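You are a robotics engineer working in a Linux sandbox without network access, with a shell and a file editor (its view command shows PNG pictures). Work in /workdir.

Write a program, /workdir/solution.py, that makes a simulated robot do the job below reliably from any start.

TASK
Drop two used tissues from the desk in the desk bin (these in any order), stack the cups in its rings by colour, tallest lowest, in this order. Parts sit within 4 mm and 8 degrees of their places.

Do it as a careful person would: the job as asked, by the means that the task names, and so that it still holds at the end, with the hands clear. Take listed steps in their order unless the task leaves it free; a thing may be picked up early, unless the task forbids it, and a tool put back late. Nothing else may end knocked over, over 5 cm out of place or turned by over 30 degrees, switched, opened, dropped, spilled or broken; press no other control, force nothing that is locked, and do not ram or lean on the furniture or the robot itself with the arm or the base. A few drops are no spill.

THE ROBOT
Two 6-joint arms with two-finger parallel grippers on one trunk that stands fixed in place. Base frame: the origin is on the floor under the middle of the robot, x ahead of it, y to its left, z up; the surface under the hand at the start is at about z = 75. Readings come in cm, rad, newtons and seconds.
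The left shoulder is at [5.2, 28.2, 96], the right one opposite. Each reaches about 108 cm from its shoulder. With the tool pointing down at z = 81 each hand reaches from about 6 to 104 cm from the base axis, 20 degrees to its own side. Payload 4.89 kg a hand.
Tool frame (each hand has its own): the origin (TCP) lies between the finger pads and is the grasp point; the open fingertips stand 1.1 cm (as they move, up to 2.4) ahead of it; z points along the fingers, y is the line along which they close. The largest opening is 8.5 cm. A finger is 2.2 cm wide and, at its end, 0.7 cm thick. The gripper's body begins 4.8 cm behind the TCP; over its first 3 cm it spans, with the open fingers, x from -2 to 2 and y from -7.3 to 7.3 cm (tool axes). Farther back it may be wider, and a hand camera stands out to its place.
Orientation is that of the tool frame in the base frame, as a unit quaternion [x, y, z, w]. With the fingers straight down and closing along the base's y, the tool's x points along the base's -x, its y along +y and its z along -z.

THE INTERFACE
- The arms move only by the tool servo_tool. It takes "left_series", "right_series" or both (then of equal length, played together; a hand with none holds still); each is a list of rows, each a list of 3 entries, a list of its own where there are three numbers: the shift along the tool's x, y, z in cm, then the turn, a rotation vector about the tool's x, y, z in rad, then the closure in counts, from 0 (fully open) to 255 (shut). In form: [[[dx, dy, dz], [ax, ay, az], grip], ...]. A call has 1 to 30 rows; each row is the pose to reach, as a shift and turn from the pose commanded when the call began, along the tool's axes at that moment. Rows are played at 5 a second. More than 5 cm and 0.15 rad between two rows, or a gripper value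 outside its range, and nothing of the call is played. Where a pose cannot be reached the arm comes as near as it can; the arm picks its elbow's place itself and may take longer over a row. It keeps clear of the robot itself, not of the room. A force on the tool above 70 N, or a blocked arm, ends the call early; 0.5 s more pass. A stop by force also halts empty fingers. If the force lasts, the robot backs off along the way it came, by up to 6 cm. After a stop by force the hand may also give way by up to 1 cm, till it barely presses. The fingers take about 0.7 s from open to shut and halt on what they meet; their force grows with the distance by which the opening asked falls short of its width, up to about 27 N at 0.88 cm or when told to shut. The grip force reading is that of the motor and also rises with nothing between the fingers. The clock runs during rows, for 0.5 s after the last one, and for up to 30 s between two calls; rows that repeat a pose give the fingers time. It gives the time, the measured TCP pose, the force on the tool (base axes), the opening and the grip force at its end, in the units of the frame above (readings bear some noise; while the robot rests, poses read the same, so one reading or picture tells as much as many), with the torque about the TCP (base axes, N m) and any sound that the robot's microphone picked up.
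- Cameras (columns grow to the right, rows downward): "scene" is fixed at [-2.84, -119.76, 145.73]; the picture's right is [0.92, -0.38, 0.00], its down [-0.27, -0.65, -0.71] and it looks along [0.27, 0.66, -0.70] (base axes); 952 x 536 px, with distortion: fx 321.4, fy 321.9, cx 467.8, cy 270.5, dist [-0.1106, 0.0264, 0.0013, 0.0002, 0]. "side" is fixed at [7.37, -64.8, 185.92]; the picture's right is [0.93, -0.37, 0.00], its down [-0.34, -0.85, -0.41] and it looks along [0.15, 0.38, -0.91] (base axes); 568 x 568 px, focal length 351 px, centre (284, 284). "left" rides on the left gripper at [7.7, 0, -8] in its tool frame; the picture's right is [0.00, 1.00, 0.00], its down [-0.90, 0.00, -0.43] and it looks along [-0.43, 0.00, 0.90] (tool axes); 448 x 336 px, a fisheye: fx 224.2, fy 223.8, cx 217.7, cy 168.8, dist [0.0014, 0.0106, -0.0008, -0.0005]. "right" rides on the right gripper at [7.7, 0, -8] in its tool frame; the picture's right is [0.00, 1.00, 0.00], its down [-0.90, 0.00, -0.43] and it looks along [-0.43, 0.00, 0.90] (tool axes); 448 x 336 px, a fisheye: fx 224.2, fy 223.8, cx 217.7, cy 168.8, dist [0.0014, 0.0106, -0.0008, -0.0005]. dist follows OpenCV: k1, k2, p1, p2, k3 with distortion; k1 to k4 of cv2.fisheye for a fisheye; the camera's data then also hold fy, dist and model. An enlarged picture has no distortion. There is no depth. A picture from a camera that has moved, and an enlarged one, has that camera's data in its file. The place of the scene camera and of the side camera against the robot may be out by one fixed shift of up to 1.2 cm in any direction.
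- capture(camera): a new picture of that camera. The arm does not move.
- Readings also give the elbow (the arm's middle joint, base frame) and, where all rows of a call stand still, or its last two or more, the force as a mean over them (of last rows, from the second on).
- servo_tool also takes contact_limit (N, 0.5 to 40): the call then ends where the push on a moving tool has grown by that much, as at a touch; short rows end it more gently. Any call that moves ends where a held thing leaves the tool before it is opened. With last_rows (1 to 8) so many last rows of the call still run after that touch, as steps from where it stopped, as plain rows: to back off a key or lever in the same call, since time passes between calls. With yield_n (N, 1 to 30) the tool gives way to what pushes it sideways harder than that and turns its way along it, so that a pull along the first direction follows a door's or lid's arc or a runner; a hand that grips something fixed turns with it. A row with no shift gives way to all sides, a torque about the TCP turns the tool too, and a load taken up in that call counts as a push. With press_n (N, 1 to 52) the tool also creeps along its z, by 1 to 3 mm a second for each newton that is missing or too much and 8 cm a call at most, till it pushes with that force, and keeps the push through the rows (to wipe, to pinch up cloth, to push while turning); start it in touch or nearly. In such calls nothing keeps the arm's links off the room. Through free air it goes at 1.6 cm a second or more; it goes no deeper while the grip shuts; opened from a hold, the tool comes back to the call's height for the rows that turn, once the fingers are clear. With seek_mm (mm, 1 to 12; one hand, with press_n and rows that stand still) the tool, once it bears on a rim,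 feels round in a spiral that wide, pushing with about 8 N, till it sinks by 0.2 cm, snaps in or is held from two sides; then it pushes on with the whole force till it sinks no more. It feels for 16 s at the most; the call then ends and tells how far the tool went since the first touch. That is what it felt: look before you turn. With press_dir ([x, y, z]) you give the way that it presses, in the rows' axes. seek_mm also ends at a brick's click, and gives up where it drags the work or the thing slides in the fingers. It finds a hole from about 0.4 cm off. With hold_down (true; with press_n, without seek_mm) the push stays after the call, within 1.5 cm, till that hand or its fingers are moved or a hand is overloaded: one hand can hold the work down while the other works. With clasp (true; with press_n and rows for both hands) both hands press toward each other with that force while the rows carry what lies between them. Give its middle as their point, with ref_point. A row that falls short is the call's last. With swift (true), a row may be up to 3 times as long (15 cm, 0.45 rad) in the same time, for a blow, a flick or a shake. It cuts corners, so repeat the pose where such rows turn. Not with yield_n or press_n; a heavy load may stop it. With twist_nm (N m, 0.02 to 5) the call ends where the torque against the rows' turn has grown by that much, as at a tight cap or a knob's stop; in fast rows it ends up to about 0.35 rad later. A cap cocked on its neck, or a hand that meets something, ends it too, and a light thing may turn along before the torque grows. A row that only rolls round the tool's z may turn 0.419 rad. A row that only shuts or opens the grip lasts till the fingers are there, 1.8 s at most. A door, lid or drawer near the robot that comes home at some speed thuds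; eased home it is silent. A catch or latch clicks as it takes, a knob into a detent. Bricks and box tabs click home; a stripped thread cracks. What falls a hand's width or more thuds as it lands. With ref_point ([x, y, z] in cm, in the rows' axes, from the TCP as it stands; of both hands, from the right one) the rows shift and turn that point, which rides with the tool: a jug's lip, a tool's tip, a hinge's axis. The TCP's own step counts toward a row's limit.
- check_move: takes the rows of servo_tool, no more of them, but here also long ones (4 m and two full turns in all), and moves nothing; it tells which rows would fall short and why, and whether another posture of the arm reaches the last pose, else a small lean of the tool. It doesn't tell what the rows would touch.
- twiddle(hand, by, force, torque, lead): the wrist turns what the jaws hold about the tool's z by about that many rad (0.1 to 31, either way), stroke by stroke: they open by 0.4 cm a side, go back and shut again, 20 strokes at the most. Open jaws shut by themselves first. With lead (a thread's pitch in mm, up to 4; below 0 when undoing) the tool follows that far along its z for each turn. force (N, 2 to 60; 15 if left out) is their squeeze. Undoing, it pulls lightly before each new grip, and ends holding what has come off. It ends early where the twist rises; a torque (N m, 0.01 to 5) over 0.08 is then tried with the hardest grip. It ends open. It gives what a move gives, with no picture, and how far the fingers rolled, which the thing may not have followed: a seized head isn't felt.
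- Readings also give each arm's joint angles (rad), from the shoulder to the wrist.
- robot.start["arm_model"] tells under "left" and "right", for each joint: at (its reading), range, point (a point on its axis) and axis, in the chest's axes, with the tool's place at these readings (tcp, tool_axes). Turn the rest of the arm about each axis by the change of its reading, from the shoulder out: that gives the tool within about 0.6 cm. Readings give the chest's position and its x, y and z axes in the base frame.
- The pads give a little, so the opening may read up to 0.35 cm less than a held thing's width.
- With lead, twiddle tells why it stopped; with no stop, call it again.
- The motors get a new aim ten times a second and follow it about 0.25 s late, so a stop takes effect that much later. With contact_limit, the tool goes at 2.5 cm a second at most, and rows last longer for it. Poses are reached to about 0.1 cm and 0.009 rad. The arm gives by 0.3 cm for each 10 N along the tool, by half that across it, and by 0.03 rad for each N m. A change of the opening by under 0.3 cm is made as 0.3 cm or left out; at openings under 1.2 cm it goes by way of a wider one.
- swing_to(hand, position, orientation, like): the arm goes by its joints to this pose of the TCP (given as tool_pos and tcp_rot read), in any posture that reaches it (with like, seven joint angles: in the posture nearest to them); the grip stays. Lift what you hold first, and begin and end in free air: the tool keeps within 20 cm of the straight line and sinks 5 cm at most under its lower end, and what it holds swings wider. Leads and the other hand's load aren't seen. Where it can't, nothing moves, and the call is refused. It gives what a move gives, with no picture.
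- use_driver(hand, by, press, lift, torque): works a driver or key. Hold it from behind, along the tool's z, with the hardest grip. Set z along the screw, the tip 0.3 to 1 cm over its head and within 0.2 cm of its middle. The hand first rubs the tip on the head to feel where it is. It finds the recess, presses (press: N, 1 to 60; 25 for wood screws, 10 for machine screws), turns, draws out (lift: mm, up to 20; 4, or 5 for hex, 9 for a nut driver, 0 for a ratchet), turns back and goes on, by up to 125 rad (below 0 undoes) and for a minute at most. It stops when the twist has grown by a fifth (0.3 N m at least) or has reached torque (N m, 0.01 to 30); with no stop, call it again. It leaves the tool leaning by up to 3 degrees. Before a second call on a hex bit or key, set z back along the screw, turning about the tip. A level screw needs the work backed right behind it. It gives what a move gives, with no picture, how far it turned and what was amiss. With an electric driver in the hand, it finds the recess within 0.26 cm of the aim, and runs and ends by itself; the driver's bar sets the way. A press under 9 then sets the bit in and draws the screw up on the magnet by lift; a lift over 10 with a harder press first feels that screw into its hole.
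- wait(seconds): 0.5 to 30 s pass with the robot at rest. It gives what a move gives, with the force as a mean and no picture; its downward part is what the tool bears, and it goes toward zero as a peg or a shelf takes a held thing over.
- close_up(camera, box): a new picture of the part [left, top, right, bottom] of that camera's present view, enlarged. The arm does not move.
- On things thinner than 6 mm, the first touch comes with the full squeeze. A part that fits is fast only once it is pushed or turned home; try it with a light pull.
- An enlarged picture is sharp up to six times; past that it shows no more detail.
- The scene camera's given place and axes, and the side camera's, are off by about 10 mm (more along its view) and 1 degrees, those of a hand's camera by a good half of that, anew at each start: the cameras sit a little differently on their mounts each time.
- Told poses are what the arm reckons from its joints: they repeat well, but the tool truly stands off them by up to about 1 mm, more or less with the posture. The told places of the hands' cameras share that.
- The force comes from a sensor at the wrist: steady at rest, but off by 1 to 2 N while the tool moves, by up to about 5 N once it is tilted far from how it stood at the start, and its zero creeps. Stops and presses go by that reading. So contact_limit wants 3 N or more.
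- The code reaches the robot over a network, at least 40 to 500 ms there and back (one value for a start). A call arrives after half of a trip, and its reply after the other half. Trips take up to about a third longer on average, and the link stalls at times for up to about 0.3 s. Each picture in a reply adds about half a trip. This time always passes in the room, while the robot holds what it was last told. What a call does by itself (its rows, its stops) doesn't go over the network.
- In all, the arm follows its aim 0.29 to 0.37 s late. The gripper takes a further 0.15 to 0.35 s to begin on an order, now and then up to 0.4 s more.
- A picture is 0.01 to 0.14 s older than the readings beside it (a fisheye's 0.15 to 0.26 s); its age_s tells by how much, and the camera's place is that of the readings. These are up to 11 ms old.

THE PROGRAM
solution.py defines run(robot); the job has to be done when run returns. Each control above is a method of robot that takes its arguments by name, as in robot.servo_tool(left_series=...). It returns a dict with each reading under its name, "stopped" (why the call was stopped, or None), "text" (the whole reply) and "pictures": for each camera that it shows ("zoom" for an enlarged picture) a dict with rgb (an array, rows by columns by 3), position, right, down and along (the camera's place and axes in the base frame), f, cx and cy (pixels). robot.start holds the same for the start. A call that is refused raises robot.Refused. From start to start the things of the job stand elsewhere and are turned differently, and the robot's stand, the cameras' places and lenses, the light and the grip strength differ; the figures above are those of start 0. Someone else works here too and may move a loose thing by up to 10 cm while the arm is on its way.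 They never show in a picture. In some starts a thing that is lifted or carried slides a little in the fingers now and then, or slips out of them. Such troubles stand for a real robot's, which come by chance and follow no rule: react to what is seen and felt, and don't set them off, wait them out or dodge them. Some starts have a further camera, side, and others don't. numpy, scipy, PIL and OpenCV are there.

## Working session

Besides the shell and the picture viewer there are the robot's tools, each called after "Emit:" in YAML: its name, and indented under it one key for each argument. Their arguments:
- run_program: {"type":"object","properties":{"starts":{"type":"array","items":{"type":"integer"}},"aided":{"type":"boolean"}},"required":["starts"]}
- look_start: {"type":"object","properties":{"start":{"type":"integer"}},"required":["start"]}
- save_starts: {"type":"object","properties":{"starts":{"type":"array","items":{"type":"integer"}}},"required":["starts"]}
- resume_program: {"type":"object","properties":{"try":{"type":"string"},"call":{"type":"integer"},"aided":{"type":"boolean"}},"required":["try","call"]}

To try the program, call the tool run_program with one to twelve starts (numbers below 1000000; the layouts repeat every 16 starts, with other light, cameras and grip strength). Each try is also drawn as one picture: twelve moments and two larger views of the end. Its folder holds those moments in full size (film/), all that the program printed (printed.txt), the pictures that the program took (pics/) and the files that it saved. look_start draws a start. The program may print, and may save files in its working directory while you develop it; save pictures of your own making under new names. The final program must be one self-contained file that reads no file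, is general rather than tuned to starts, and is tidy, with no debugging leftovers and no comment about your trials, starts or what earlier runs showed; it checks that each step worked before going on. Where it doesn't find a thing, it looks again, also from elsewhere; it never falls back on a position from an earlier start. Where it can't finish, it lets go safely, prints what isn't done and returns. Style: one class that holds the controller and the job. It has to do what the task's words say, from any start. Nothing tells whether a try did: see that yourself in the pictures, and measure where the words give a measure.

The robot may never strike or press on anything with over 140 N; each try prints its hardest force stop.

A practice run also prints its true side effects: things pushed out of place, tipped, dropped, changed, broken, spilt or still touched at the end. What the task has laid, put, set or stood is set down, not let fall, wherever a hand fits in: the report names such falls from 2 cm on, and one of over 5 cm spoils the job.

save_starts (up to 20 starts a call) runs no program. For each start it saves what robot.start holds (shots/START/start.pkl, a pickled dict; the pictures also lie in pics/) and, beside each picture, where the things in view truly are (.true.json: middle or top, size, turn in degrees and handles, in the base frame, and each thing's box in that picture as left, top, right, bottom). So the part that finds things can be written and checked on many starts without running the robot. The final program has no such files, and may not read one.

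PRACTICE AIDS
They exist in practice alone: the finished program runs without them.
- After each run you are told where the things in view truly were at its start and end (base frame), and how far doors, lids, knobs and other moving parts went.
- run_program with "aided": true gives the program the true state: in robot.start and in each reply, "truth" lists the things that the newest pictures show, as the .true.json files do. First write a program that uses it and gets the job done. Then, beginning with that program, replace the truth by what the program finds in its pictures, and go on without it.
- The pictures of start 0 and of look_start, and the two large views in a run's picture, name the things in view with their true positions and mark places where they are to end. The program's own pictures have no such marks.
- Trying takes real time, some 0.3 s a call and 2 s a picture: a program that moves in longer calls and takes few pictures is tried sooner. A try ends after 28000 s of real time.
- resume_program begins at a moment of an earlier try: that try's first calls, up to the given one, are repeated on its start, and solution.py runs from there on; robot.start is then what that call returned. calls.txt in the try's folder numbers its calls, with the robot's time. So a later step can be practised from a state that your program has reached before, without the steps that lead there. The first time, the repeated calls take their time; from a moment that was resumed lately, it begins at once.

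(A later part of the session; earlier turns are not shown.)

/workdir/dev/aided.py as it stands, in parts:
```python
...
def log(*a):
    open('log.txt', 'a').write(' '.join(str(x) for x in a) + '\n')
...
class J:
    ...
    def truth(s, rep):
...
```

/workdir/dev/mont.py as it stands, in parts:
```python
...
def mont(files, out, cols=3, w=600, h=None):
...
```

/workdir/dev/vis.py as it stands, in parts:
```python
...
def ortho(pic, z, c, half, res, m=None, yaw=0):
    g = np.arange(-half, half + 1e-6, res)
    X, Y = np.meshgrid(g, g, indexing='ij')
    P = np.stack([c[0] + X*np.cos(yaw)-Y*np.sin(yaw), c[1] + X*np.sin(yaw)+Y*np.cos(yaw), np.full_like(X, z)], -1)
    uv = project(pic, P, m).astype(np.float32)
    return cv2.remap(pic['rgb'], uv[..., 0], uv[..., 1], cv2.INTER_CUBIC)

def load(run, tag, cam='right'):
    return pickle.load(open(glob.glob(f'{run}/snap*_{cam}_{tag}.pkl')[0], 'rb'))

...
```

```bash
cd /workdir; cat dev/t3.py; cat dev/base.py; cat dev/mont.py; cat dev/summ.py; ls runs; ls runs/004_start0; cat shots/0/pics/*right*.true.json | head -c 3000
```

```text
import sys; sys.path.insert(0,'dev')
from vis import *
from mont import mont
for s in (0,3,5,6,24):
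    run=f'runs/004_start{s}'
    T=pickle.load(open(run+'/truth.pkl','rb'))
    cups=[t for t in T if 'cup' in t['name']]
    pics=[load(run,f'cups{k}z')['pic'] for k in range(3)]+[load(run,'survey1')['pic'],load(run,'survey2')['pic']]
    C=np.array([[*t['centre'][:2],t['foot_top_z'][1]-0.12] for t in cups]); C0=C.copy()
    r=np.array([t['size'][0]/2-0.05 for t in cups])
    m=np.zeros(6)
    for it,w in enumerate((1.2,0.5,0.25,0.2)):
        obs=[]
        for pic in pics:
            for k in range(5):
                j,lo,hi,e=ridge_points(pic,C[k],r[k],m,w)
                if len(j)<30: continue
                uv=project(pic,C[k]+e[j]*((lo+hi)/2)[:,None],m)
                obs.append((pic,k,rays(pic,uv),np.median(hi-lo)))
        def res(x):
            m=x[:6]; Cc=x[6:21].reshape(5,3); rr=x[21:]
            out=[]
            for pic,k,d,_ in obs:
                o,A=frame(pic,m); D=d@A.T; p=o+D*((Cc[k,2]-o[2])/D[:,2:3])
                out.append((np.linalg.norm(p[:,:2]-Cc[k,:2],axis=1)-rr[k])/(0.1 if 'model' in pic else 0.05))
            out.append(m[:3]/0.5); out.append(m[3:]/0.01); out.append((Cc[:,2]-C0[:,2])/0.05)
            return np.concatenate(out)
        sol=least_squares(res,np.r_[m,C.ravel(),r],loss='soft_l1',x_scale='jac')
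        m=sol.x[:6]; C=sol.x[6:21].reshape(5,3); r=sol.x[21:]
    print(s,'m',m[:3].round(2),np.degrees(m[3:]).round(2),'res',(np.median(abs(sol.fun))*0.05).round(3),'r',r.round(3))
    print('   err',(C-C0).round(2).tolist())
    pickle.dump(m,open(run+'/m.pkl','wb'))
    b=[t for t in T if t['name']=='desk bin'][0]; a=np.radians(b['yaw']); E=np.array([[np.cos(a),np.sin(a),0],[-np.sin(a),np.cos(a),0]]); bc=np.array([*b['centre'][:2],0])
    pics=[load(run,f'ring{k}z')['pic'] for k in range(3)]
    for y,z,rr in ((5,79.5,3.5),(-5,78,3.15)):
        x=np.r_[bc+10.2*E[0]+y*E[1]+[0,0,z+(b['centre'][2]-79.6)],rr]
        for w in (0.6,0.3,0.15):
            obs=[]
            for pic in pics:
                j,rho,e=edge_points(pic,x[:3],x[3],m,w,0)
                obs.append((pic,project(pic,x[:3]+e[j]*rho[:,None],m)))
            def res(x): return np.concatenate([np.linalg.norm(on_plane(pic,uv,x[2],m)[:,:2]-x[:2],axis=1)-x[3] for pic,uv in obs])/0.03
            sol=least_squares(res,x,loss='cauchy'); x=sol.x
        print('   ring',(E@(x[:3]-bc)).round(2),x[2:].round(2),b['foot_top_z'],(np.median(abs(sol.fun))*0.03).round(3))
import numpy as np, cv2, pickle, time, os
from scipy.spatial.transform import Rotation as Rot

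def down(yaw=0.0, pitch=0.0, roll=0.0):
    return (Rot.from_euler('z', yaw) * Rot.from_quat([0, 1, 0, 0]) * Rot.from_euler('y', pitch) * Rot.from_euler('x', roll)).as_matrix()

class Dev:
    def __init__(s, robot):
        s.r = robot; s.st = robot.start; s.grip = {'left': 0, 'right': 0}; s.n = 0
        s.truth = {}
        s.upd(robot.start)
    def upd(s, rep):
        if 'left_tool_pos' in rep or 'right_tool_pos' in rep:
            s.st = {**s.st, **rep}
        if rep.get('truth'):
            s.last_truth = rep['truth']
        return rep
    def pose(s, h):
        return np.array(s.st[h + '_tool_pos'], float), Rot.from_quat(s.st[h + '_tcp_rot']).as_matrix()
    def move(s, h, p=None, R=None, grip=None, step=4.0, hold=0, **kw):
        while True:
            p0, R0 = s.pose(h)
            p = p0 if p is None else np.array(p, float)
            R = R0 if R is None else R
            if grip is not None: s.grip[h] = grip
            d = R0.T @ (p - p0); w = Rot.from_matrix(R0.T @ R).as_rotvec()
            n = int(max(1, np.ceil(np.linalg.norm(d) / step), np.ceil(np.linalg.norm(w) / 0.14)))
            rows = [[list(d * k / n), list(w * k / n), s.grip[h]] for k in range(1, n + 1)]
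            rows += [rows[-1]] * hold
            rep = s.upd(s.r.servo_tool(**{h + '_series': rows[:30]}, **kw))
            if len(rows) <= 30 or rep['stopped']: return rep
    def say(s, h, tag=''):
        print(tag, 't', s.st['t'], s.st[h + '_tool_pos'], s.st[h + '_tcp_rot'], 'F', s.st[h + '_wrist_force'], 'T', s.st[h+'_ft_torque'], 'open', s.st[h + '_opening'], 'gf', s.st[h + '_finger_force'], s.st.get('stopped'))
    def snap(s, cam, tag='', box=None):
        rep = s.r.capture(camera=cam) if box is None else s.r.close_up(camera=cam, box=box)
        s.upd(rep)
        pic = rep['pictures'][cam if box is None else 'zoom']
        s.n += 1
        pickle.dump({'pic': pic, 'st': {k: v for k, v in s.st.items() if k not in ('pictures',)}, 'cam': cam, 'tag': tag}, open(f'snap{s.n:03d}_{cam}_{tag}.pkl', 'wb'))
        return rep

import sys; sys.path.insert(0, '/workdir/dev')
from vis import project
LOG = []
def log(*a):
    open('log.txt', 'a').write(' '.join(str(x) for x in a) + '\n')
def _say(s, h, tag=''):
    log(tag, 't', s.st['t'], s.st[h + '_tool_pos'], 'F', s.st[h + '_wrist_force'], 'open', s.st[h + '_opening'], 'gf', s.st[h + '_finger_force'], s.st.get('stopped'))
Dev.say = _say
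def _zoom(s, cam, c, rad, tag):
    pic = s.r.start['pictures'][cam]
    uv = project(pic, np.array(c, float)); k = pic['f'] * rad / np.linalg.norm(np.array(c) - pic['position'])
    s.snap(cam, tag, [int(uv[0] - k), int(uv[1] - k), int(uv[0] + k), int(uv[1] + k)])
Dev.zoom = _zoom
def _things(s, word):
    return [t for t in s.last_truth if word in t['name']]
Dev.things = _things
import sys, cv2, numpy as np
def mont(files, out, cols=3, w=600, h=None):
    ims=[]
    for f in files:
        im=cv2.imread(f) if isinstance(f,str) else f
        k=w/im.shape[1]
        im=cv2.resize(im,None,fx=k,fy=k,interpolation=cv2.INTER_CUBIC if k>1 else cv2.INTER_AREA)
        if isinstance(f,str): cv2.putText(im,f.split('/')[-1][:-4],(4,14),0,0.45,(0,255,255),1)
        ims.append(im[:,:w])
    rows=[]
    for i in range(0,len(ims),cols):
        r=ims[i:i+cols]; H=max(x.shape[0] for x in r)
        row=np.zeros((H,w*cols,3),np.uint8)
        for j,x in enumerate(r): row[:x.shape[0],j*w:j*w+x.shape[1]]=x
        rows.append(row)
    cv2.imwrite(out,np.vstack(rows))
if __name__=='__main__':
    mont(sys.argv[4:],sys.argv[1],int(sys.argv[2]),int(sys.argv[3]))
import pickle, json, glob, sys
for s in map(int,sys.argv[1:]):
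    d=pickle.load(open(f'shots/{s}/start.pkl','rb'))
    print('== start',s, 'L',d['left_tool_pos'],'R',d['right_tool_pos'], list(d['pictures']), d['chest position'], d['chest axes'][0])
    seen=set()
    for f in sorted(glob.glob(f'shots/{s}/pics/*.true.json')):
        for t in json.load(open(f))['things']:
            k=(t['name'],tuple(t['centre']))
            if k in seen: continue
            seen.add(k)
    T={}
    for f in sorted(glob.glob(f'shots/{s}/pics/*.true.json')):
        for t in json.load(open(f))['things']:
            T[(t['name'],tuple(t['centre']))]=t
    oth=[]
    for k in sorted(T):
        t=T[k]
        if any(w in t['name'] for w in ('cup','tissue','bin')):
            print('  ',t['name'],t['centre'],t.get('size',''),t.get('yaw',''),t.get('foot_top_z',t.get('top_z')))
        else: oth.append(f"{t['name']}{t['centre']}")
    print('     ', '; '.join(oth))
002_start11
003_start11
004_start0
004_start14
004_start24
004_start3
004_start5
004_start6
005_start11
006_start11
007_start16
007_start17
007_start18
007_start19
007_start20
007_start21
007_start22
007_start23
008_start18
008_start19
008_start23
calls.txt
film
film.png
m.pkl
pics
printed.txt
snap001_left_survey.pkl
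snap002_right_survey1.pkl
snap003_right_survey2.pkl
snap004_right_ring0.pkl
snap005_right_ring0z.pkl
snap006_right_ring1.pkl
snap007_right_ring1z.pkl
snap008_right_ring2.pkl
snap009_right_ring2z.pkl
snap010_right_cups0.pkl
snap011_right_cups0z.pkl
snap012_right_cups1.pkl
snap013_right_cups1z.pkl
snap014_right_cups2.pkl
snap015_right_cups2z.pkl
solution.py
truth.pkl
{"time_s": 0.0, "things": [{"name": "used tissue", "centre": [44.0, 44.4, 76.1], "corners": [[51.3, 38.8, 78.4], [51.3, 52.1, 75.0], [36.4, 47.1, 76.6], [37.6, 37.8, 75.6]], "top_z": 79.3, "own_corners": [[38.3, 48.0, 79.3], [38.0, 37.5, 75.2], [51.3, 38.8, 78.4], [51.3, 52.1, 75.0]], "lies_open": 0.75, "box": [425, 60, 470, 128]}, {"name": "desk bin", "centre": [52.6, 1.0, 79.6], "size": [29.8, 20.0, 9.3], "yaw": -31.0, "tilt": 0, "foot_top_z": [75.0, 84.3], "box": [258, 7, 418, 173]}, {"name": "used tissue", "centre": [42.9, 26.3, 76.1], "corners": [[48.4, 17.5, 75.6], [50.7, 31.2, 75.5], [34.7, 34.1, 75.0], [34.8, 22.7, 75.4]], "top_z": 78.5, "own_corners": [[34.7, 34.1, 75.0], [38.8, 24.2, 77.0], [49.5, 19.6, 78.5], [47.5, 29.7, 78.3]], "lies_open": 0.69, "box": [385, 40, 444, 119]}, {"name": "tall used paper cup", "centre": [55.5, -23.9, 80.8], "size": [7.4, 7.4, 11.5], "yaw": -91.0, "tilt": 0, "foot_top_z": [75.0, 86.5], "box": [207, 99, 252, 145]}, {"name": "short used paper cup", "centre": [37.5, -33.0, 79.8], "size": [7.4, 7.4, 9.6], "yaw": 73.0, "tilt": 0, "foot_top_z": [75.0, 84.6], "box": [151, -2, 200, 44]}, {"name": "used coffee cup", "centre": [38.4, -23.0, 78.0], "size": [6.1, 6.1, 6.0], "yaw": -104.0, "tilt": 0, "foot_top_z": [75.0, 81.0], "box": [217, 11, 253, 45]}, {"name": "used coffee cup", "centre": [52.4, -33.2, 78.0], "size": [6.1, 6.1, 6.0], "yaw": -74.0, "tilt": 0, "foot_top_z": [75.0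, 81.0], "box": [163, 83, 197, 118]}, {"name": "used coffee cup", "centre": [43.9, -43.4, 78.0], "size": [6.1, 6.1, 6.0], "yaw": -116.0, "tilt": 0, "foot_top_z": [75.0, 81.0], "box": [110, 43, 150, 80]}, {"name": "bottle cap", "centre": [80.5, -33.7, 94.0], "size": [6.4, 6.0, 4.2], "yaw": -90.0, "tilt": 0, "foot_top_z": [91.9, 96.1], "box": [160, 241, 195, 270]}, {"name": "large notebook cover", "centre": [68.7, 22.3, 75.5], "handles": [[75.4, 22.6, 75.5]], "moves": "turns", "axis": [-0.47, -0.88, 0.0], "pivot": [61.5, 25.3, 75.4], "now": -0.0, "shut_open": [0.0, 175.0], "box": [351, 128, 412, 197]}, {"name": "earbud case lid", "centre": [81.4, 23.0, 77.1], "handles": [[78.8, 22.4, 76.6]], "moves": "turns", "axis": [-0.21, 0.98, 0.0], "pivot": [84.3, 23.6, 76.4], "now": -0.0, "shut_open": [0.0, 105.0], "box": [369, 197, 382, 214]}, {"name": "wet wipe", "centre": [82.8, 41.1, 80.4], "corners": [[89.9, 38.0, 80.5], [89.1, 45.8, 80.6], [75.7, 44.4, 80.6], [76.5, 36.6, 80.5]], "top_z": 80.7, "own_corners": [[76.5, 36.7, 80.3], [75.8, 43.7, 80.7], [89.2, 45.1, 80.7], [89.9, 38.1, 80.3]], "lies_open": 0.36, "box": [414, 207, 423, 220]}, {"name": "wipes lid", "centre": [82.2, 47.0, 82.5], "handles": [[81.9, 50.1, 83.1]], "moves": "turns", "axis": [-0.99, -0.1, 0.0], "pivot": [82.5, 44.0, 82.0], "now": 170.0, "shut_open": [0.0, 150.0], "box": [421, 202, 439, 223]}, {"name": "ctrl key", "centre": [81.8, 15.1, 76.6], "moves": "slides", "axis": [0.0, 0.0, -1.0], "now": -0.0, "shut_open": [0.0, 0.1]}, {"name": "sticky note", "centre": [70.0, -64.0, 106.
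```

View /workdir/start0/pics/000_side.png

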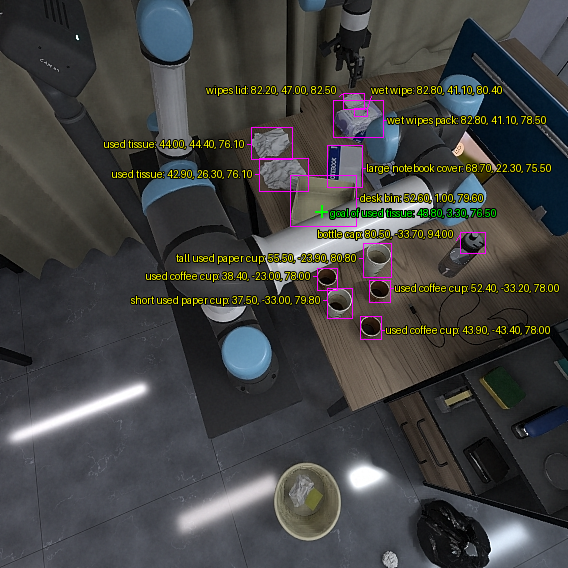

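```bash
cd /workdir; python3 dev/summ.py 0 1 2 3 4 5 6 7 8 9 10 11 12 13 14 15 2>&1 | grep -v '^      ' | awk '/== start/{print; next} {print}' | sed -e 's/used //; s/paper cup//; s/\[7.4, 7.4, [0-9.]*\].*//; s/\[6.1, 6.1, 6.0\].*//; s/\[29.8, 20.0, 9.3\]//; s/chest.*//' | tr -s ' ' | tr '\n' ' ' | sed 's/== start/\n/g' | cut -c1-520
```

```text
 0 L [62.93, 25.42, 112.48] R [53.85, -25.88, 116.28] ['scene', 'right', 'left', 'side'] [0.02, -0.01, 96.0] [1.0, -0.0002, 0.0]  desk bin [52.6, 1.0, 79.6] -31.0 [75.0, 84.3]  short [37.5, -33.0, 79.8]   tall [55.5, -23.9, 80.8]   coffee cup [38.4, -23.0, 78.0]   coffee cup [43.9, -43.4, 78.0]   coffee cup [52.4, -33.2, 78.0]   tissue [42.9, 26.3, 76.1] 78.5  tissue [44.0, 44.4, 76.1] 79.3 
 1 L [47.21, 36.33, 112.0] R [47.35, -3.0, 112.19] ['scene', 'right', 'left', 'side'] [-0.0, -0.0, 95.98] [1.0, -0.0002, 0.0]  desk bin [38.2, 15.2, 79.6] 99.0 [75.0, 84.3]  short [30.6, -20.9, 79.8]   tall [48.5, -8.5, 80.8]   coffee cup [35.1, -7.9, 78.0]   coffee cup [40.7, -31.1, 78.0]   coffee cup [47.7, -18.7, 78.0]   tissue [37.9, 41.3, 76.1] 78.5  tissue [39.0, 59.4, 76.1] 79.3 
 2 L [49.29, 26.73, 112.39] R [53.02, -18.21, 105.7] ['scene', 'right', 'left', 'side'] [0.02, -0.01, 95.98] [1.0, -0.0002, 0.0]  desk bin [50.8, -1.2, 79.6] -32.0 [75.0, 84.3]  short [40.1, -31.8, 79.8]   tall [50.8, -23.1, 80.8]   coffee cup [41.0, -22.0, 78.0]   coffee cup [49.5, -46.0, 78.0]   coffee cup [53.4, -34.8, 78.0]   tissue [42.9, 26.3, 76.1] 78.5  tissue [44.0, 44.4, 76.1] 79.3 
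 3 L [55.51, 41.59, 106.61] R [53.47, -16.79, 110.64] ['scene', 'right', 'left', 'side'] [0.01, 0.0, 96.0] [1.0, -0.0002, 0.0]  desk bin [40.0, 7.9, 79.9] 88.0 [75.0, 84.8]  short [28.6, -28.5, 79.8]   tall [41.4, -16.4, 80.8]   coffee cup [30.6, -17.6, 78.0]   coffee cup [37.0, -40.8, 78.0]   coffee cup [45.5, -27.1, 78.0]   tissue [32.7, 31.7, 76.1] 78.5  tissue [34.0, 49.4, 76.1] 79.3 
 4 L [67.03, 22.43, 105.67] R [53.61, -16.32, 112.31] ['scene', 'right', 'left', 'side'] [-0.01, -0.01, 95.99] [1.0, 0.0, 0.0]  desk bin [52.7, 1.0, 79.6] -22.0 [75.0, 84.3]  short [41.5, -33.4, 79.8]   tall [57.1, -20.6, 80.8]   coffee cup [43.9, -21.2, 78.0]   coffee cup [44.8, -45.3, 78.0]   coffee cup [54.9, -36.6, 78.0]   tissue [42.9, 26.3, 76.1] 78.5  tissue [44.0, 44.4, 76.1] 79.3 
 5 L [51.85, 41.41, 105.82] R [55.83, -4.85, 106.56] ['scene', 'right', 'left', 'side'] [-0.0, -0.0, 95.98] [1.0, -0.0002, 0.0]  desk bin [50.3, 21.2, 79.8] 115.0 [75.0, 84.6]  short [39.1, -17.1, 79.8]   tall [51.9, -10.0, 80.8]   coffee cup [42.2, -4.7, 78.0]   coffee cup [42.8, -32.6, 78.0]   coffee cup [55.3, -23.0, 78.0]   tissue [42.0, 42.6, 76.2] 78.4  tissue [44.0, 59.4, 76.1] 79.3 
 6 L [58.13, 48.09, 116.21] R [57.75, -13.59, 106.73] ['scene', 'right', 'left', 'side'] [-0.01, -0.0, 96.0] [1.0, -0.0002, 0.0]  desk bin [35.4, 5.5, 79.6] 175.0 [75.0, 84.3]  short [26.1, -26.8, 79.8]   tall [44.9, -14.4, 80.8]   coffee cup [28.8, -14.1, 78.0]   coffee cup [32.3, -37.0, 78.0]   coffee cup [43.7, -24.9, 78.0]   tissue [32.9, 36.3, 76.1] 78.5  tissue [34.0, 54.4, 76.1] 79.3 
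 7 L [61.45, 40.02, 110.71] R [54.77, -11.83, 110.39] ['scene', 'right', 'left', 'side'] [-0.0, 0.01, 95.99] [1.0, 0.0, 0.0]  desk bin [43.9, 13.7, 79.9] 176.0 [75.0, 84.7]  short [31.8, -28.1, 79.8]   tall [53.1, -15.5, 80.8]   coffee cup [39.6, -14.5, 78.0]   coffee cup [44.6, -40.1, 78.0]   coffee cup [47.9, -27.8, 78.0]   tissue [37.4, 32.5, 76.1] 78.4  tissue [39.0, 49.4, 76.1] 79.3 
 8 L [54.94, 31.39, 105.64] R [54.78, -11.66, 106.69] ['scene', 'right', 'left', 'side'] [0.01, 0.01, 96.0] [1.0, -0.0002, 0.0]  desk bin [43.3, 10.6, 79.8] 55.0 [75.0, 84.6]  short [32.4, -28.2, 79.8]   tall [50.9, -18.5, 80.8]   coffee cup [31.9, -13.3, 78.0]   coffee cup [42.3, -41.7, 78.0]   coffee cup [51.9, -29.0, 78.0]   tissue [37.2, 32.3, 76.3] 78.9  tissue [39.0, 49.4, 76.1] 79.3 
 9 L [54.76, 25.6, 113.01] R [54.58, -12.77, 109.78] ['scene', 'right', 'left', 'side'] [0.0, 0.02, 96.01] [1.0, -0.0002, 0.0]  desk bin [44.5, 5.2, 79.8] 23.0 [75.0, 84.6]  short [30.9, -30.9, 79.8]   tall [46.6, -16.7, 80.8]   coffee cup [36.6, -15.5, 78.0]   coffee cup [40.3, -41.1, 78.0]   coffee cup [47.7, -26.7, 78.0]   tissue [37.9, 31.3, 76.1] 78.5  tissue [39.0, 49.4, 76.1] 79.3 
 10 L [56.87, 35.3, 114.77] R [53.07, -18.07, 116.46] ['scene', 'right', 'left', 'side'] [-0.0, -0.01, 96.01] [1.0, 0.0, 0.0]  desk bin [43.4, 5.1, 79.8] -174.0 [75.0, 84.6]  short [33.0, -28.5, 79.8]   tall [51.4, -16.6, 80.8]   coffee cup [38.1, -12.7, 78.0]   coffee cup [44.1, -39.8, 78.0]   coffee cup [52.1, -29.7, 78.0]   tissue [37.9, 31.3, 76.1] 78.5  tissue [39.0, 49.4, 76.1] 79.3 
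 11 L [52.45, 19.81, 109.79] R [57.4, -21.05, 108.86] ['scene', 'right', 'left', 'side'] [-0.03, -0.0, 96.01] [1.0, -0.0002, 0.0]  desk bin [48.5, 0.3, 79.6] -92.0 [75.0, 84.3]  short [42.2, -40.4, 79.8]   tall [62.6, -23.8, 80.8]   coffee cup [45.3, -29.0, 78.0]   coffee cup [53.9, -52.6, 78.0]   coffee cup [57.2, -37.5, 78.0]   tissue [47.6, 22.3, 76.7] 79.7  tissue [49.0, 39.4, 76.1] 79.3 
 12 L [56.6, 24.85, 111.35] R [54.84, -11.55, 112.34] ['scene', 'right', 'left', 'side'] [-0.01, -0.01, 95.98] [1.0, 0.0, 0.0]  desk bin [37.4, 4.2, 79.6] 101.0 [75.0, 84.3]  short [30.8, -27.6, 79.8]   tall [47.8, -19.1, 80.8]   coffee cup [36.3, -18.0, 78.0]   coffee cup [43.2, -37.9, 78.0]   coffee cup [52.0, -29.4, 78.0]   tissue [37.9, 31.3, 76.1] 78.5  tissue [39.0, 49.4, 76.1] 79.3 
 13 L [53.51, 48.91, 111.5] R [54.81, -11.7, 114.89] ['scene', 'right', 'left', 'side'] [0.01, 0.01, 95.99] [1.0, 0.0, 0.0]  desk bin [48.7, 12.9, 79.9] 13.0 [75.0, 84.7]  short [36.2, -23.7, 79.8]   tall [47.5, -8.0, 80.8]   coffee cup [35.6, -8.6, 78.0]   coffee cup [40.9, -34.5, 78.0]   coffee cup [51.7, -23.7, 78.0]   tissue [37.9, 36.3, 76.1] 78.5  tissue [39.0, 54.4, 76.1] 79.3 
 14 L [60.21, 42.58, 114.89] R [55.65, -6.73, 109.36] ['scene', 'right', 'left', 'side'] [-0.0, 0.0, 96.0] [1.0, -0.0002, 0.0]  desk bin [38.9, 12.7, 79.6] 77.0 [75.0, 84.3]  short [39.0, -27.6, 79.8]   tall [50.4, -16.8, 80.8]   coffee cup [40.0, -16.7, 78.0]   coffee cup [44.5, -39.5, 78.0]   coffee cup [50.2, -28.1, 78.0]   tissue [38.1, 32.2, 77.1] 80.5  tissue [39.0, 49.4, 76.1] 79.3 
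 15 L [43.77, 45.37, 112.71] R [56.0, -1.41, 106.44] ['scene', 'right', 'left', 'side'] [0.0, 0.01, 95.99] [1.0, -0.0002, 0.0]  desk bin [36.6, 12.4, 79.6] -99.0 [75.0, 84.3]  short [32.5, -23.1, 79.8]   tall [51.9, -10.3, 80.8]   coffee cup [37.0, -9.6, 78.0]   coffee cup [44.4, -34.6, 78.0]   coffee cup [52.8, -21.6, 78.0]   tissue [37.9, 36.3, 76.1] 78.5  tissue [39.0, 54.4, 76.1] 79.3 
```

```bash
cd /workdir; cat > dev/t5.py <<'E'
import sys; sys.path.insert(0,'dev')
from vis import *
from mont import mont
ims=[]
for s in (0,3,5,6,14,24):
    run=f'runs/004_start{s}'
    for cam,tag in (('left','survey'),('right','survey2'),('right','survey1')):
        ims.append(load(run,tag,cam)['pic']['rgb'][...,::-1].copy())
mont(ims,'v/a.png',3,448)
E
python3 dev/t5.py
```

```text
(no output)
```

View /workdir/v/a.png

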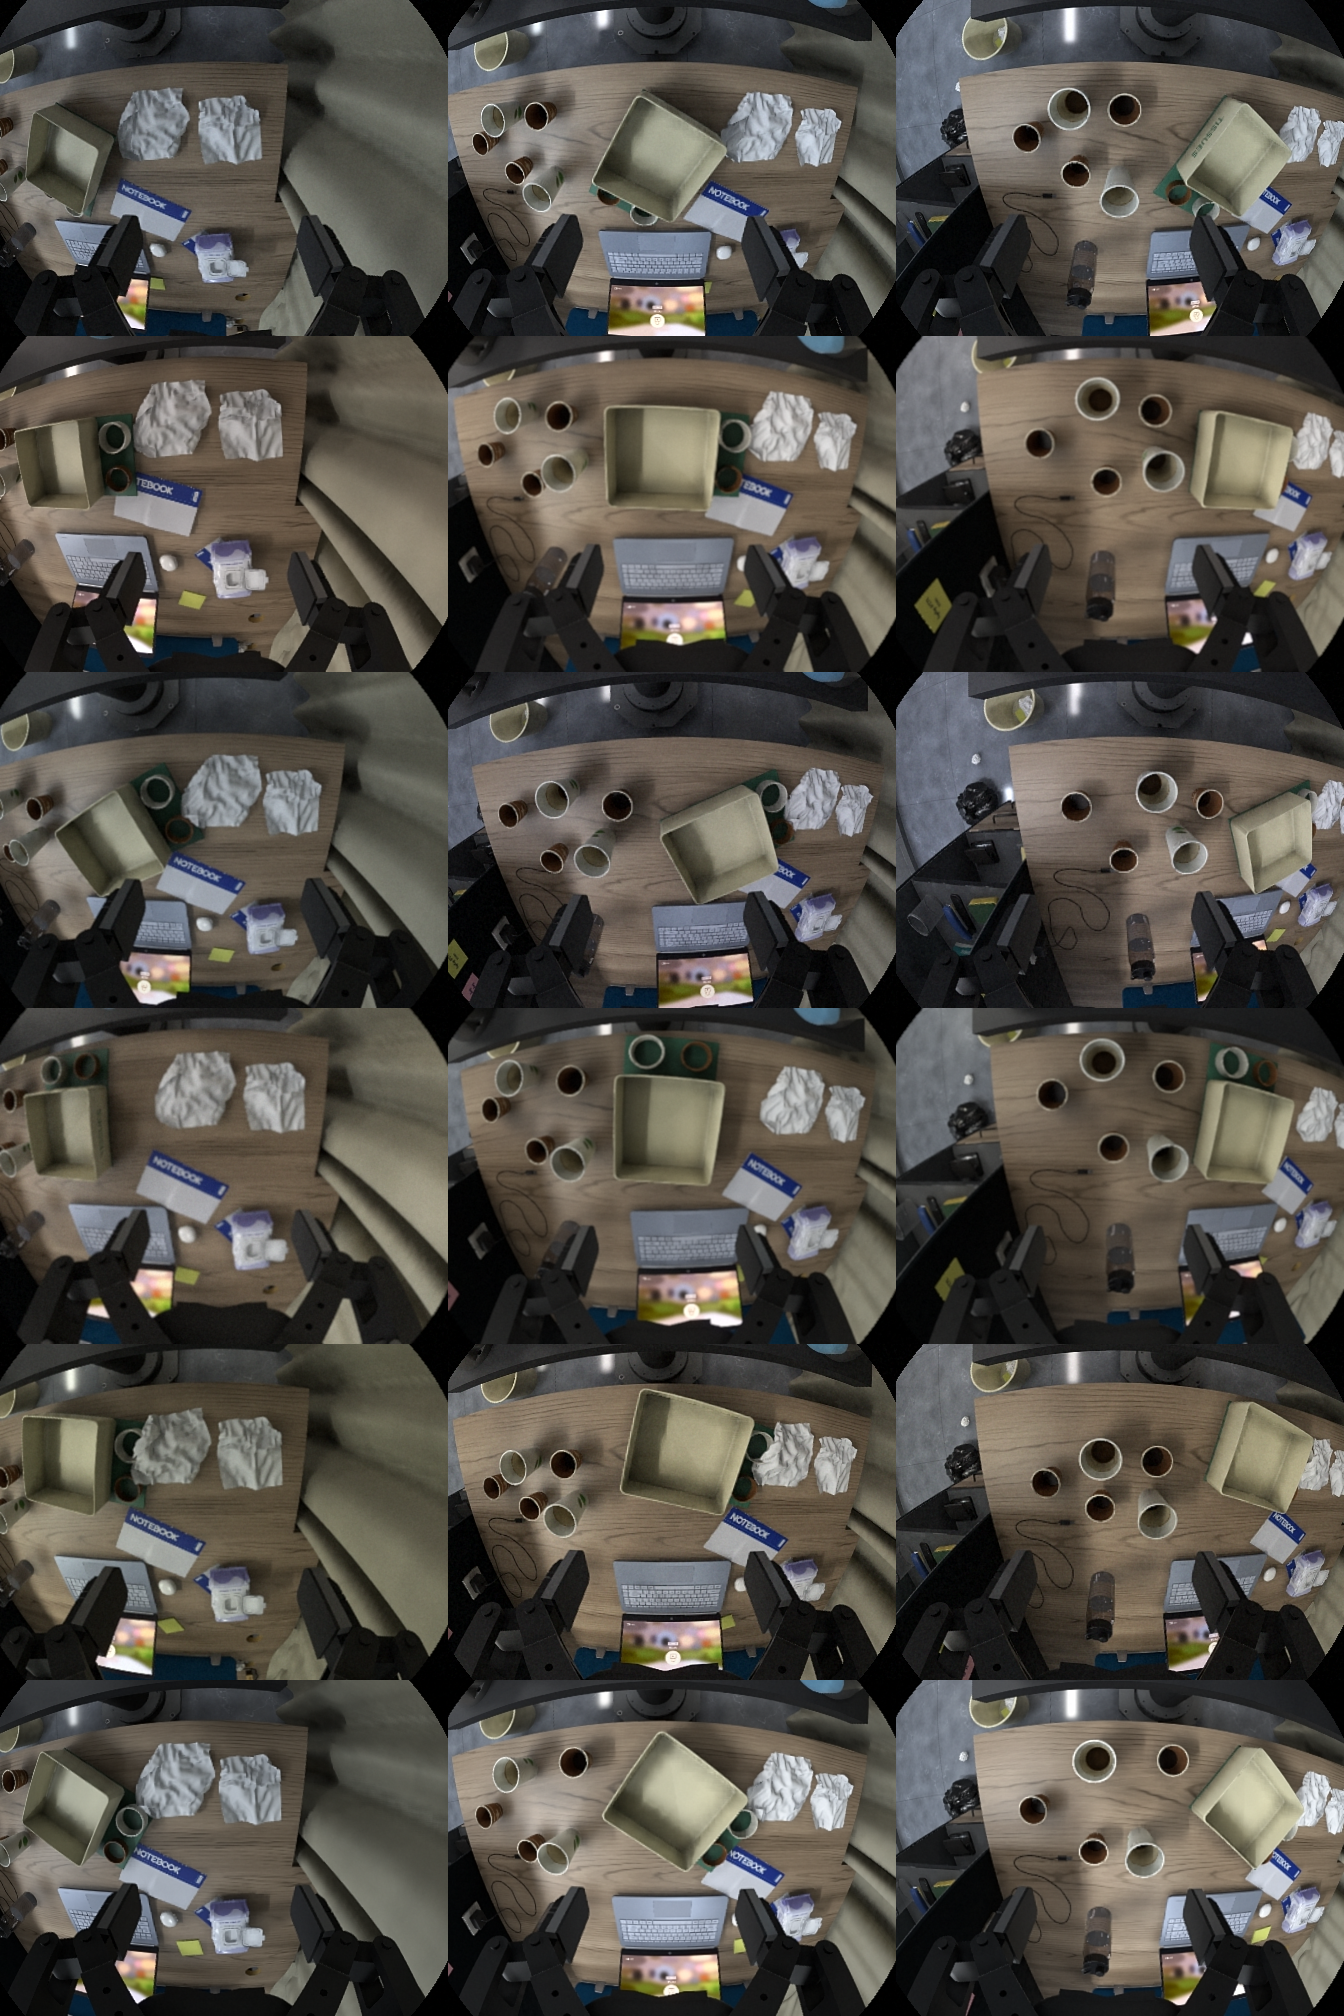

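```bash
cd /workdir; cat > dev/t6.py <<'E'
import sys; sys.path.insert(0,'dev')
from vis import *
from mont import mont
def chroma(rgb):
    l=np.log(cv2.GaussianBlur(rgb.astype(np.float32),(0,0),1.0)+4)
    return np.dstack([l[...,0]-l[...,1], l[...,1]-l[...,2], l[...,1]])
ims=[]
for s in (0,3,5,6,14,24):
    run=f'runs/004_start{s}'
    T=pickle.load(open(run+'/truth.pkl','rb'))
    for cam,tag in (('left','survey'),('right','survey2')):
        pic=load(run,tag,cam)['pic']
        c=[45,25 if cam=='left' else 0]
        o=ortho(pic,76,c,40,0.25); ch=chroma(o)
        g=np.arange(-40,40.01,.25); X,Y=np.meshgrid(g+c[0],g+c[1],indexing='ij')
        reg=(X>28)&(X<62)&(Y<55)&(Y>-45)&(o.max(2)>20)
        v=ch[reg]
        # mode
        H,a,b=np.histogram2d(v[:,0],v[:,1],bins=[np.arange(0.05,0.5,.01),np.arange(-.1,.6,.01)])
        H=cv2.GaussianBlur(H,(0,0),1.5); i,j=np.unravel_index(H.argmax(),H.shape); w=np.array([a[i]+.005,b[j]+.005])
        near=np.linalg.norm(v[:,:2]-w,axis=1)<.04; wl=np.median(v[near,2])
        d=ch-[*w,wl]
        out=f'{s} {cam} wood {w.round(2)} {np.exp(wl):.0f} '
        for t in T:
            if t['name']=='used tissue':
                k=np.hypot(X-t['centre'][0],Y-t['centre'][1])<4
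                if k.any(): out+=f' tis {np.median(d[k],0).round(2)}'
            if t['name']=='desk bin':
                a_=np.radians(t['yaw']); k=np.hypot(X-t['centre'][0]+4.4*np.cos(a_),Y-t['centre'][1]+4.4*np.sin(a_))<8
                out+=f' box {np.median(d[k],0).round(2)}'
        print(out)
        vis=np.clip(np.dstack([128-d[...,1]*400,128+0*d[...,2],128+d[...,0]*400]),0,255).astype(np.uint8)
        ims+= [o[...,::-1].copy(),vis]
mont(ims,'v/a.png',4,321)
E
python3 dev/t6.py
```

```text
0 left wood [0.09 0.12] 83  tis [-0.13 -0.18  0.58] box [-0.11 -0.03  0.54] tis [-0.13 -0.17  0.55]
0 right wood [0.06 0.08] 126  box [-0.07  0.04  0.27] tis [-0.1  -0.14  0.34]
3 left wood [0.17 0.19] 88  tis [-0.14 -0.18  0.52] box [-0.12 -0.05  0.54] tis [-0.14 -0.18  0.44]
3 right wood [0.15 0.18] 100  tis [-0.14 -0.18  0.65] box [-0.1   0.02  0.43]
5 left wood [0.1  0.14] 81  tis [-0.14 -0.17  0.59] box [-0.1  -0.02  0.63] tis [-0.14 -0.18  0.61]
5 right wood [0.12 0.11] 95  tis [-0.14 -0.17  0.65] box [-0.1   0.02  0.48]
6 left wood [0.15 0.19] 84  tis [-0.14 -0.18  0.6 ] box [-0.12 -0.03  0.47] tis [-0.15 -0.18  0.58]
6 right wood [0.12 0.16] 93  tis [-0.13 -0.16  0.61] box [-0.1   0.04  0.4 ]
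14 left wood [0.12 0.24] 81  tis [-0.13 -0.18  0.44] box [-0.1  -0.04  0.7 ] tis [-0.13 -0.19  0.46]
14 right wood [0.14 0.19] 105  tis [-0.13 -0.17  0.51] box [-0.09  0.03  0.39]
24 left wood [0.09 0.12] 94  tis [-0.13 -0.16  0.51] box [-0.1  -0.02  0.57] tis [-0.13 -0.16  0.42]
24 right wood [0.1  0.12] 131  tis [-0.12 -0.15  0.46] box [-0.09  0.03  0.39]
```

View /workdir/v/a.png

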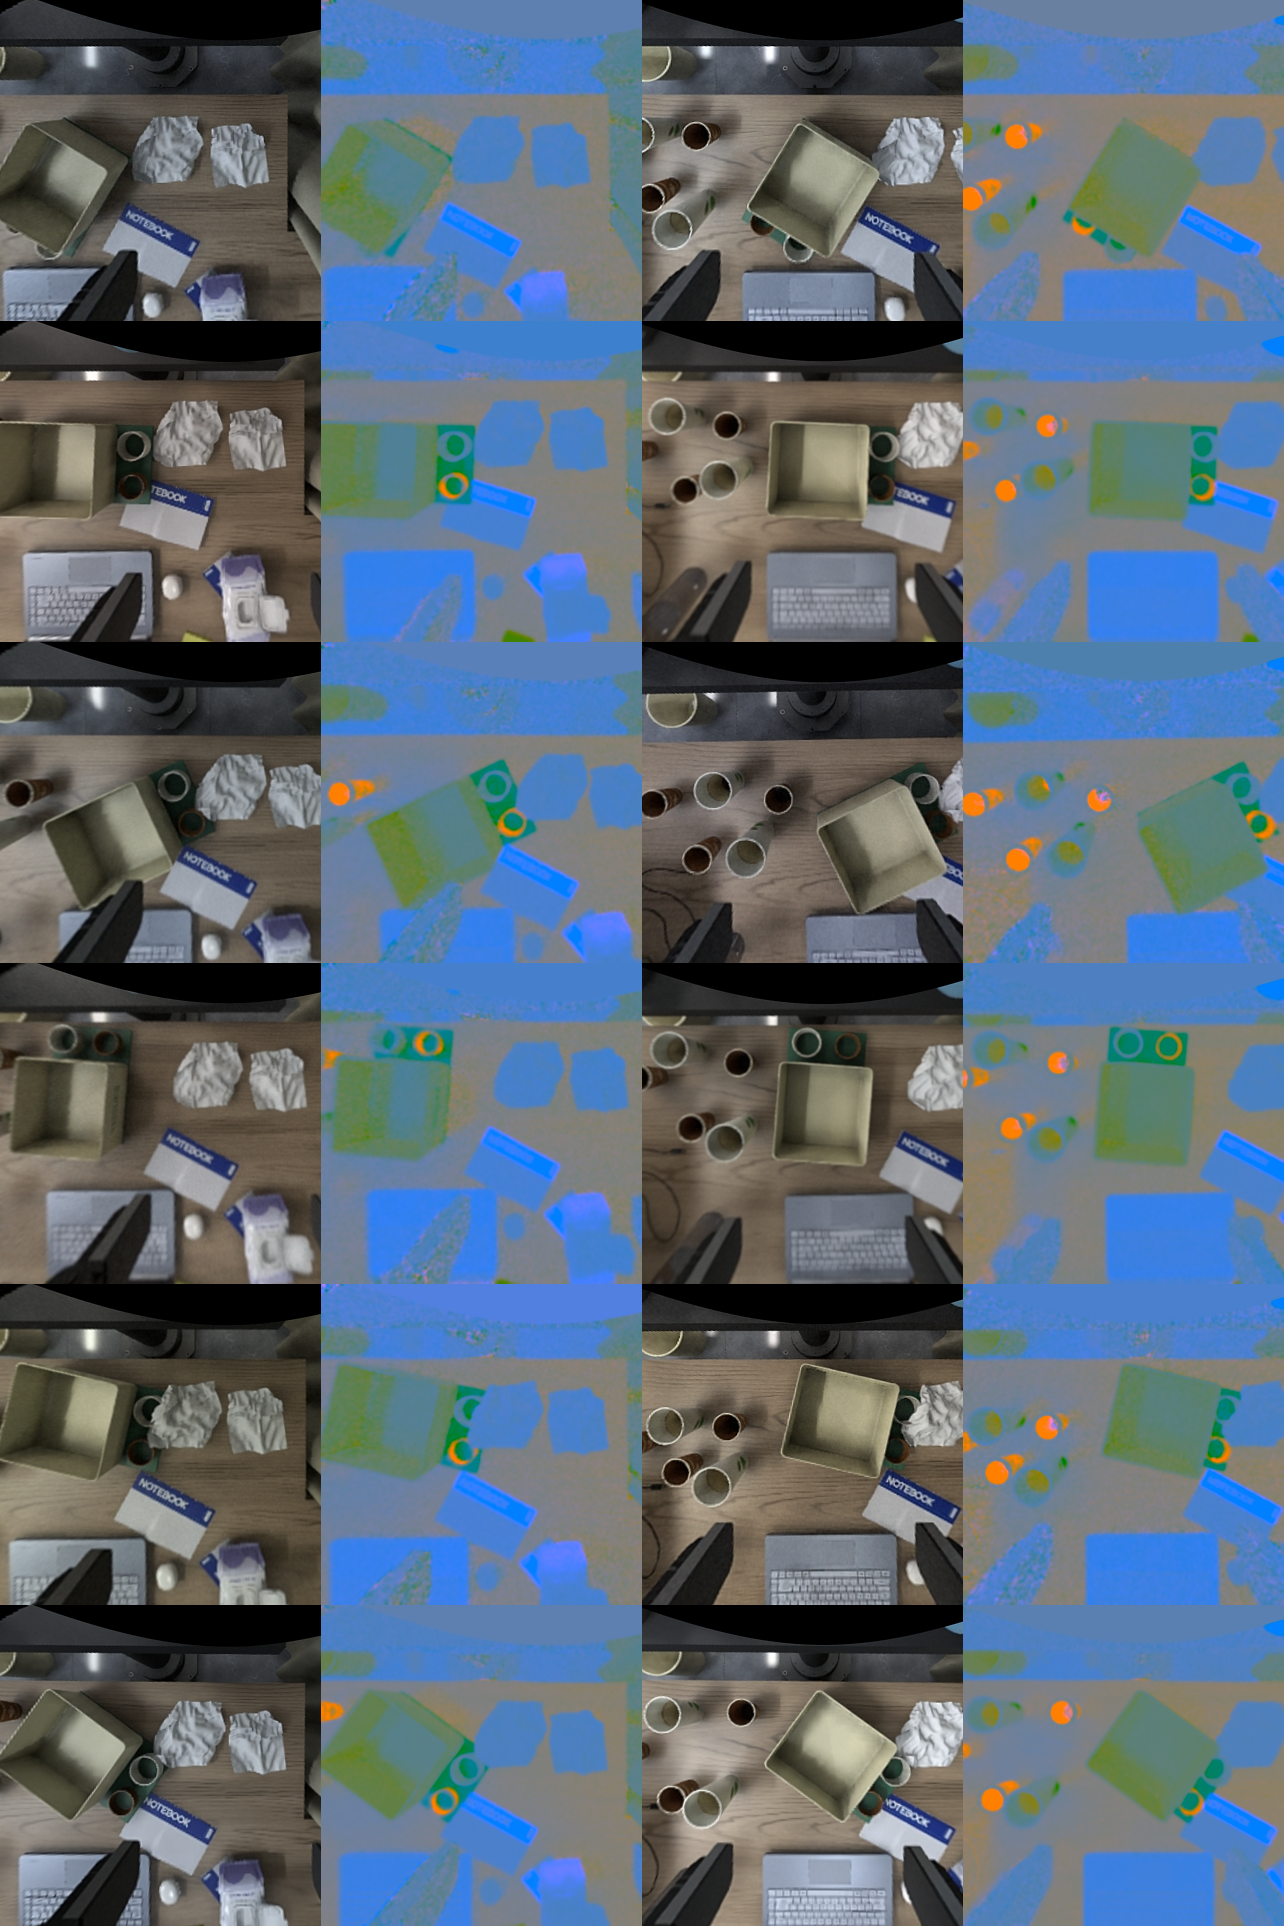

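```bash
cd /workdir; cat runs/004_start0/solution.py | tail -32; cat > dev/t7.py <<'E'
import sys; sys.path.insert(0,'dev')
from vis import *
from mont import mont
ims=[]
for s in (0,5):
    run=f'runs/004_start{s}'
    for tag in ('cups0z','cups1z','ring1','ring1z'):
        ims.append(load(run,tag)['pic']['rgb'][...,::-1].copy())
for tag in ('pre0','held0','put1','held2'):
    ims.append(load('runs/005_start11',tag)['pic']['rgb'][...,::-1].copy())
mont(ims,'v/a.png',4,400)
E
python3 dev/t7.py; ls runs/005_start11 | tr '\n' ' '
```

```text
def run(robot):
    d = Dev(robot)
    T = {}
    def note():
        for t in d.last_truth: T[(t['name'], tuple(t['centre']))] = t
    note()
    d.move('left', [38, 42, 116], down(), hold=2)
    d.snap('left', 'survey'); note()
    d.move('right', [38, -25, 116], down(), hold=2)
    d.snap('right', 'survey1'); note()
    d.move('right', [38, 5, 116], down(), hold=2)
    d.snap('right', 'survey2'); note()
    d.move('left', [30, 55, 116], down(), hold=0)
    b = [t for t in T.values() if t['name'] == 'desk bin'][0]
    a = np.radians(b['yaw']); ex = np.array([np.cos(a), np.sin(a)])
    c = np.array(b['centre'][:2]) + 10 * ex
    def view(c, z, yaw, h, rad, tag, back=3, pitch=0):
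        R = down(yaw, pitch)
        cam = np.array([c[0] - back * np.cos(yaw), c[1] - back * np.sin(yaw), h])
        p = cam - R @ [7.7, 0, -8]
        d.move('right', p, R, hold=2); d.say('right', tag)
        pic = d.snap('right', tag)['pictures']['right']
        t = np.linspace(0, 6.28, 24)
        uv = project(pic, np.stack([c[0] + rad * np.cos(t), c[1] + rad * np.sin(t), z + 0 * t], 1))
        lo, hi = uv.min(0), uv.max(0)
        d.snap('right', tag + 'z', [int(max(0, lo[0])), int(max(0, lo[1])), int(min(448, hi[0])), int(min(336, hi[1]))])
    for k, y in enumerate((0, 1.57, -1.57)):
        view(c, 79, y, 108, 10, f'ring{k}')
    cups = np.array([t['centre'][:2] for t in T.values() if 'cup' in t['name']])
    for k, y in enumerate((-1.57, 0, 1.57)):
        view(cups.mean(0), 82, y, 114, 18, f'cups{k}', back=8)
    pickle.dump(list(T.values()), open('truth.pkl', 'wb'))
calls.txt film film.png log.txt pics printed.txt snap001_right_pre0.pkl snap002_side_grip0.pkl snap003_right_held0.pkl snap004_side_put0.pkl snap005_right_put0.pkl snap006_side_done0.pkl snap007_right_pre1.pkl snap008_side_grip1.pkl snap009_right_held1.pkl snap010_side_put1.pkl snap011_right_put1.pkl snap012_side_done1.pkl snap013_right_pre2.pkl snap014_side_grip2.pkl snap015_right_held2.pkl snap016_side_put2.pkl snap017_right_put2.pkl snap018_side_done2.pkl snap019_right_pre3.pkl snap020_side_grip3.pkl snap021_right_held3.pkl snap022_side_put3.pkl snap023_right_put3.pkl snap024_side_done3.pkl snap025_right_pre4.pkl snap026_side_grip4.pkl snap027_right_held4.pkl snap028_side_put4.pkl snap029_right_put4.pkl snap030_side_done4.pkl solution.py 
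```

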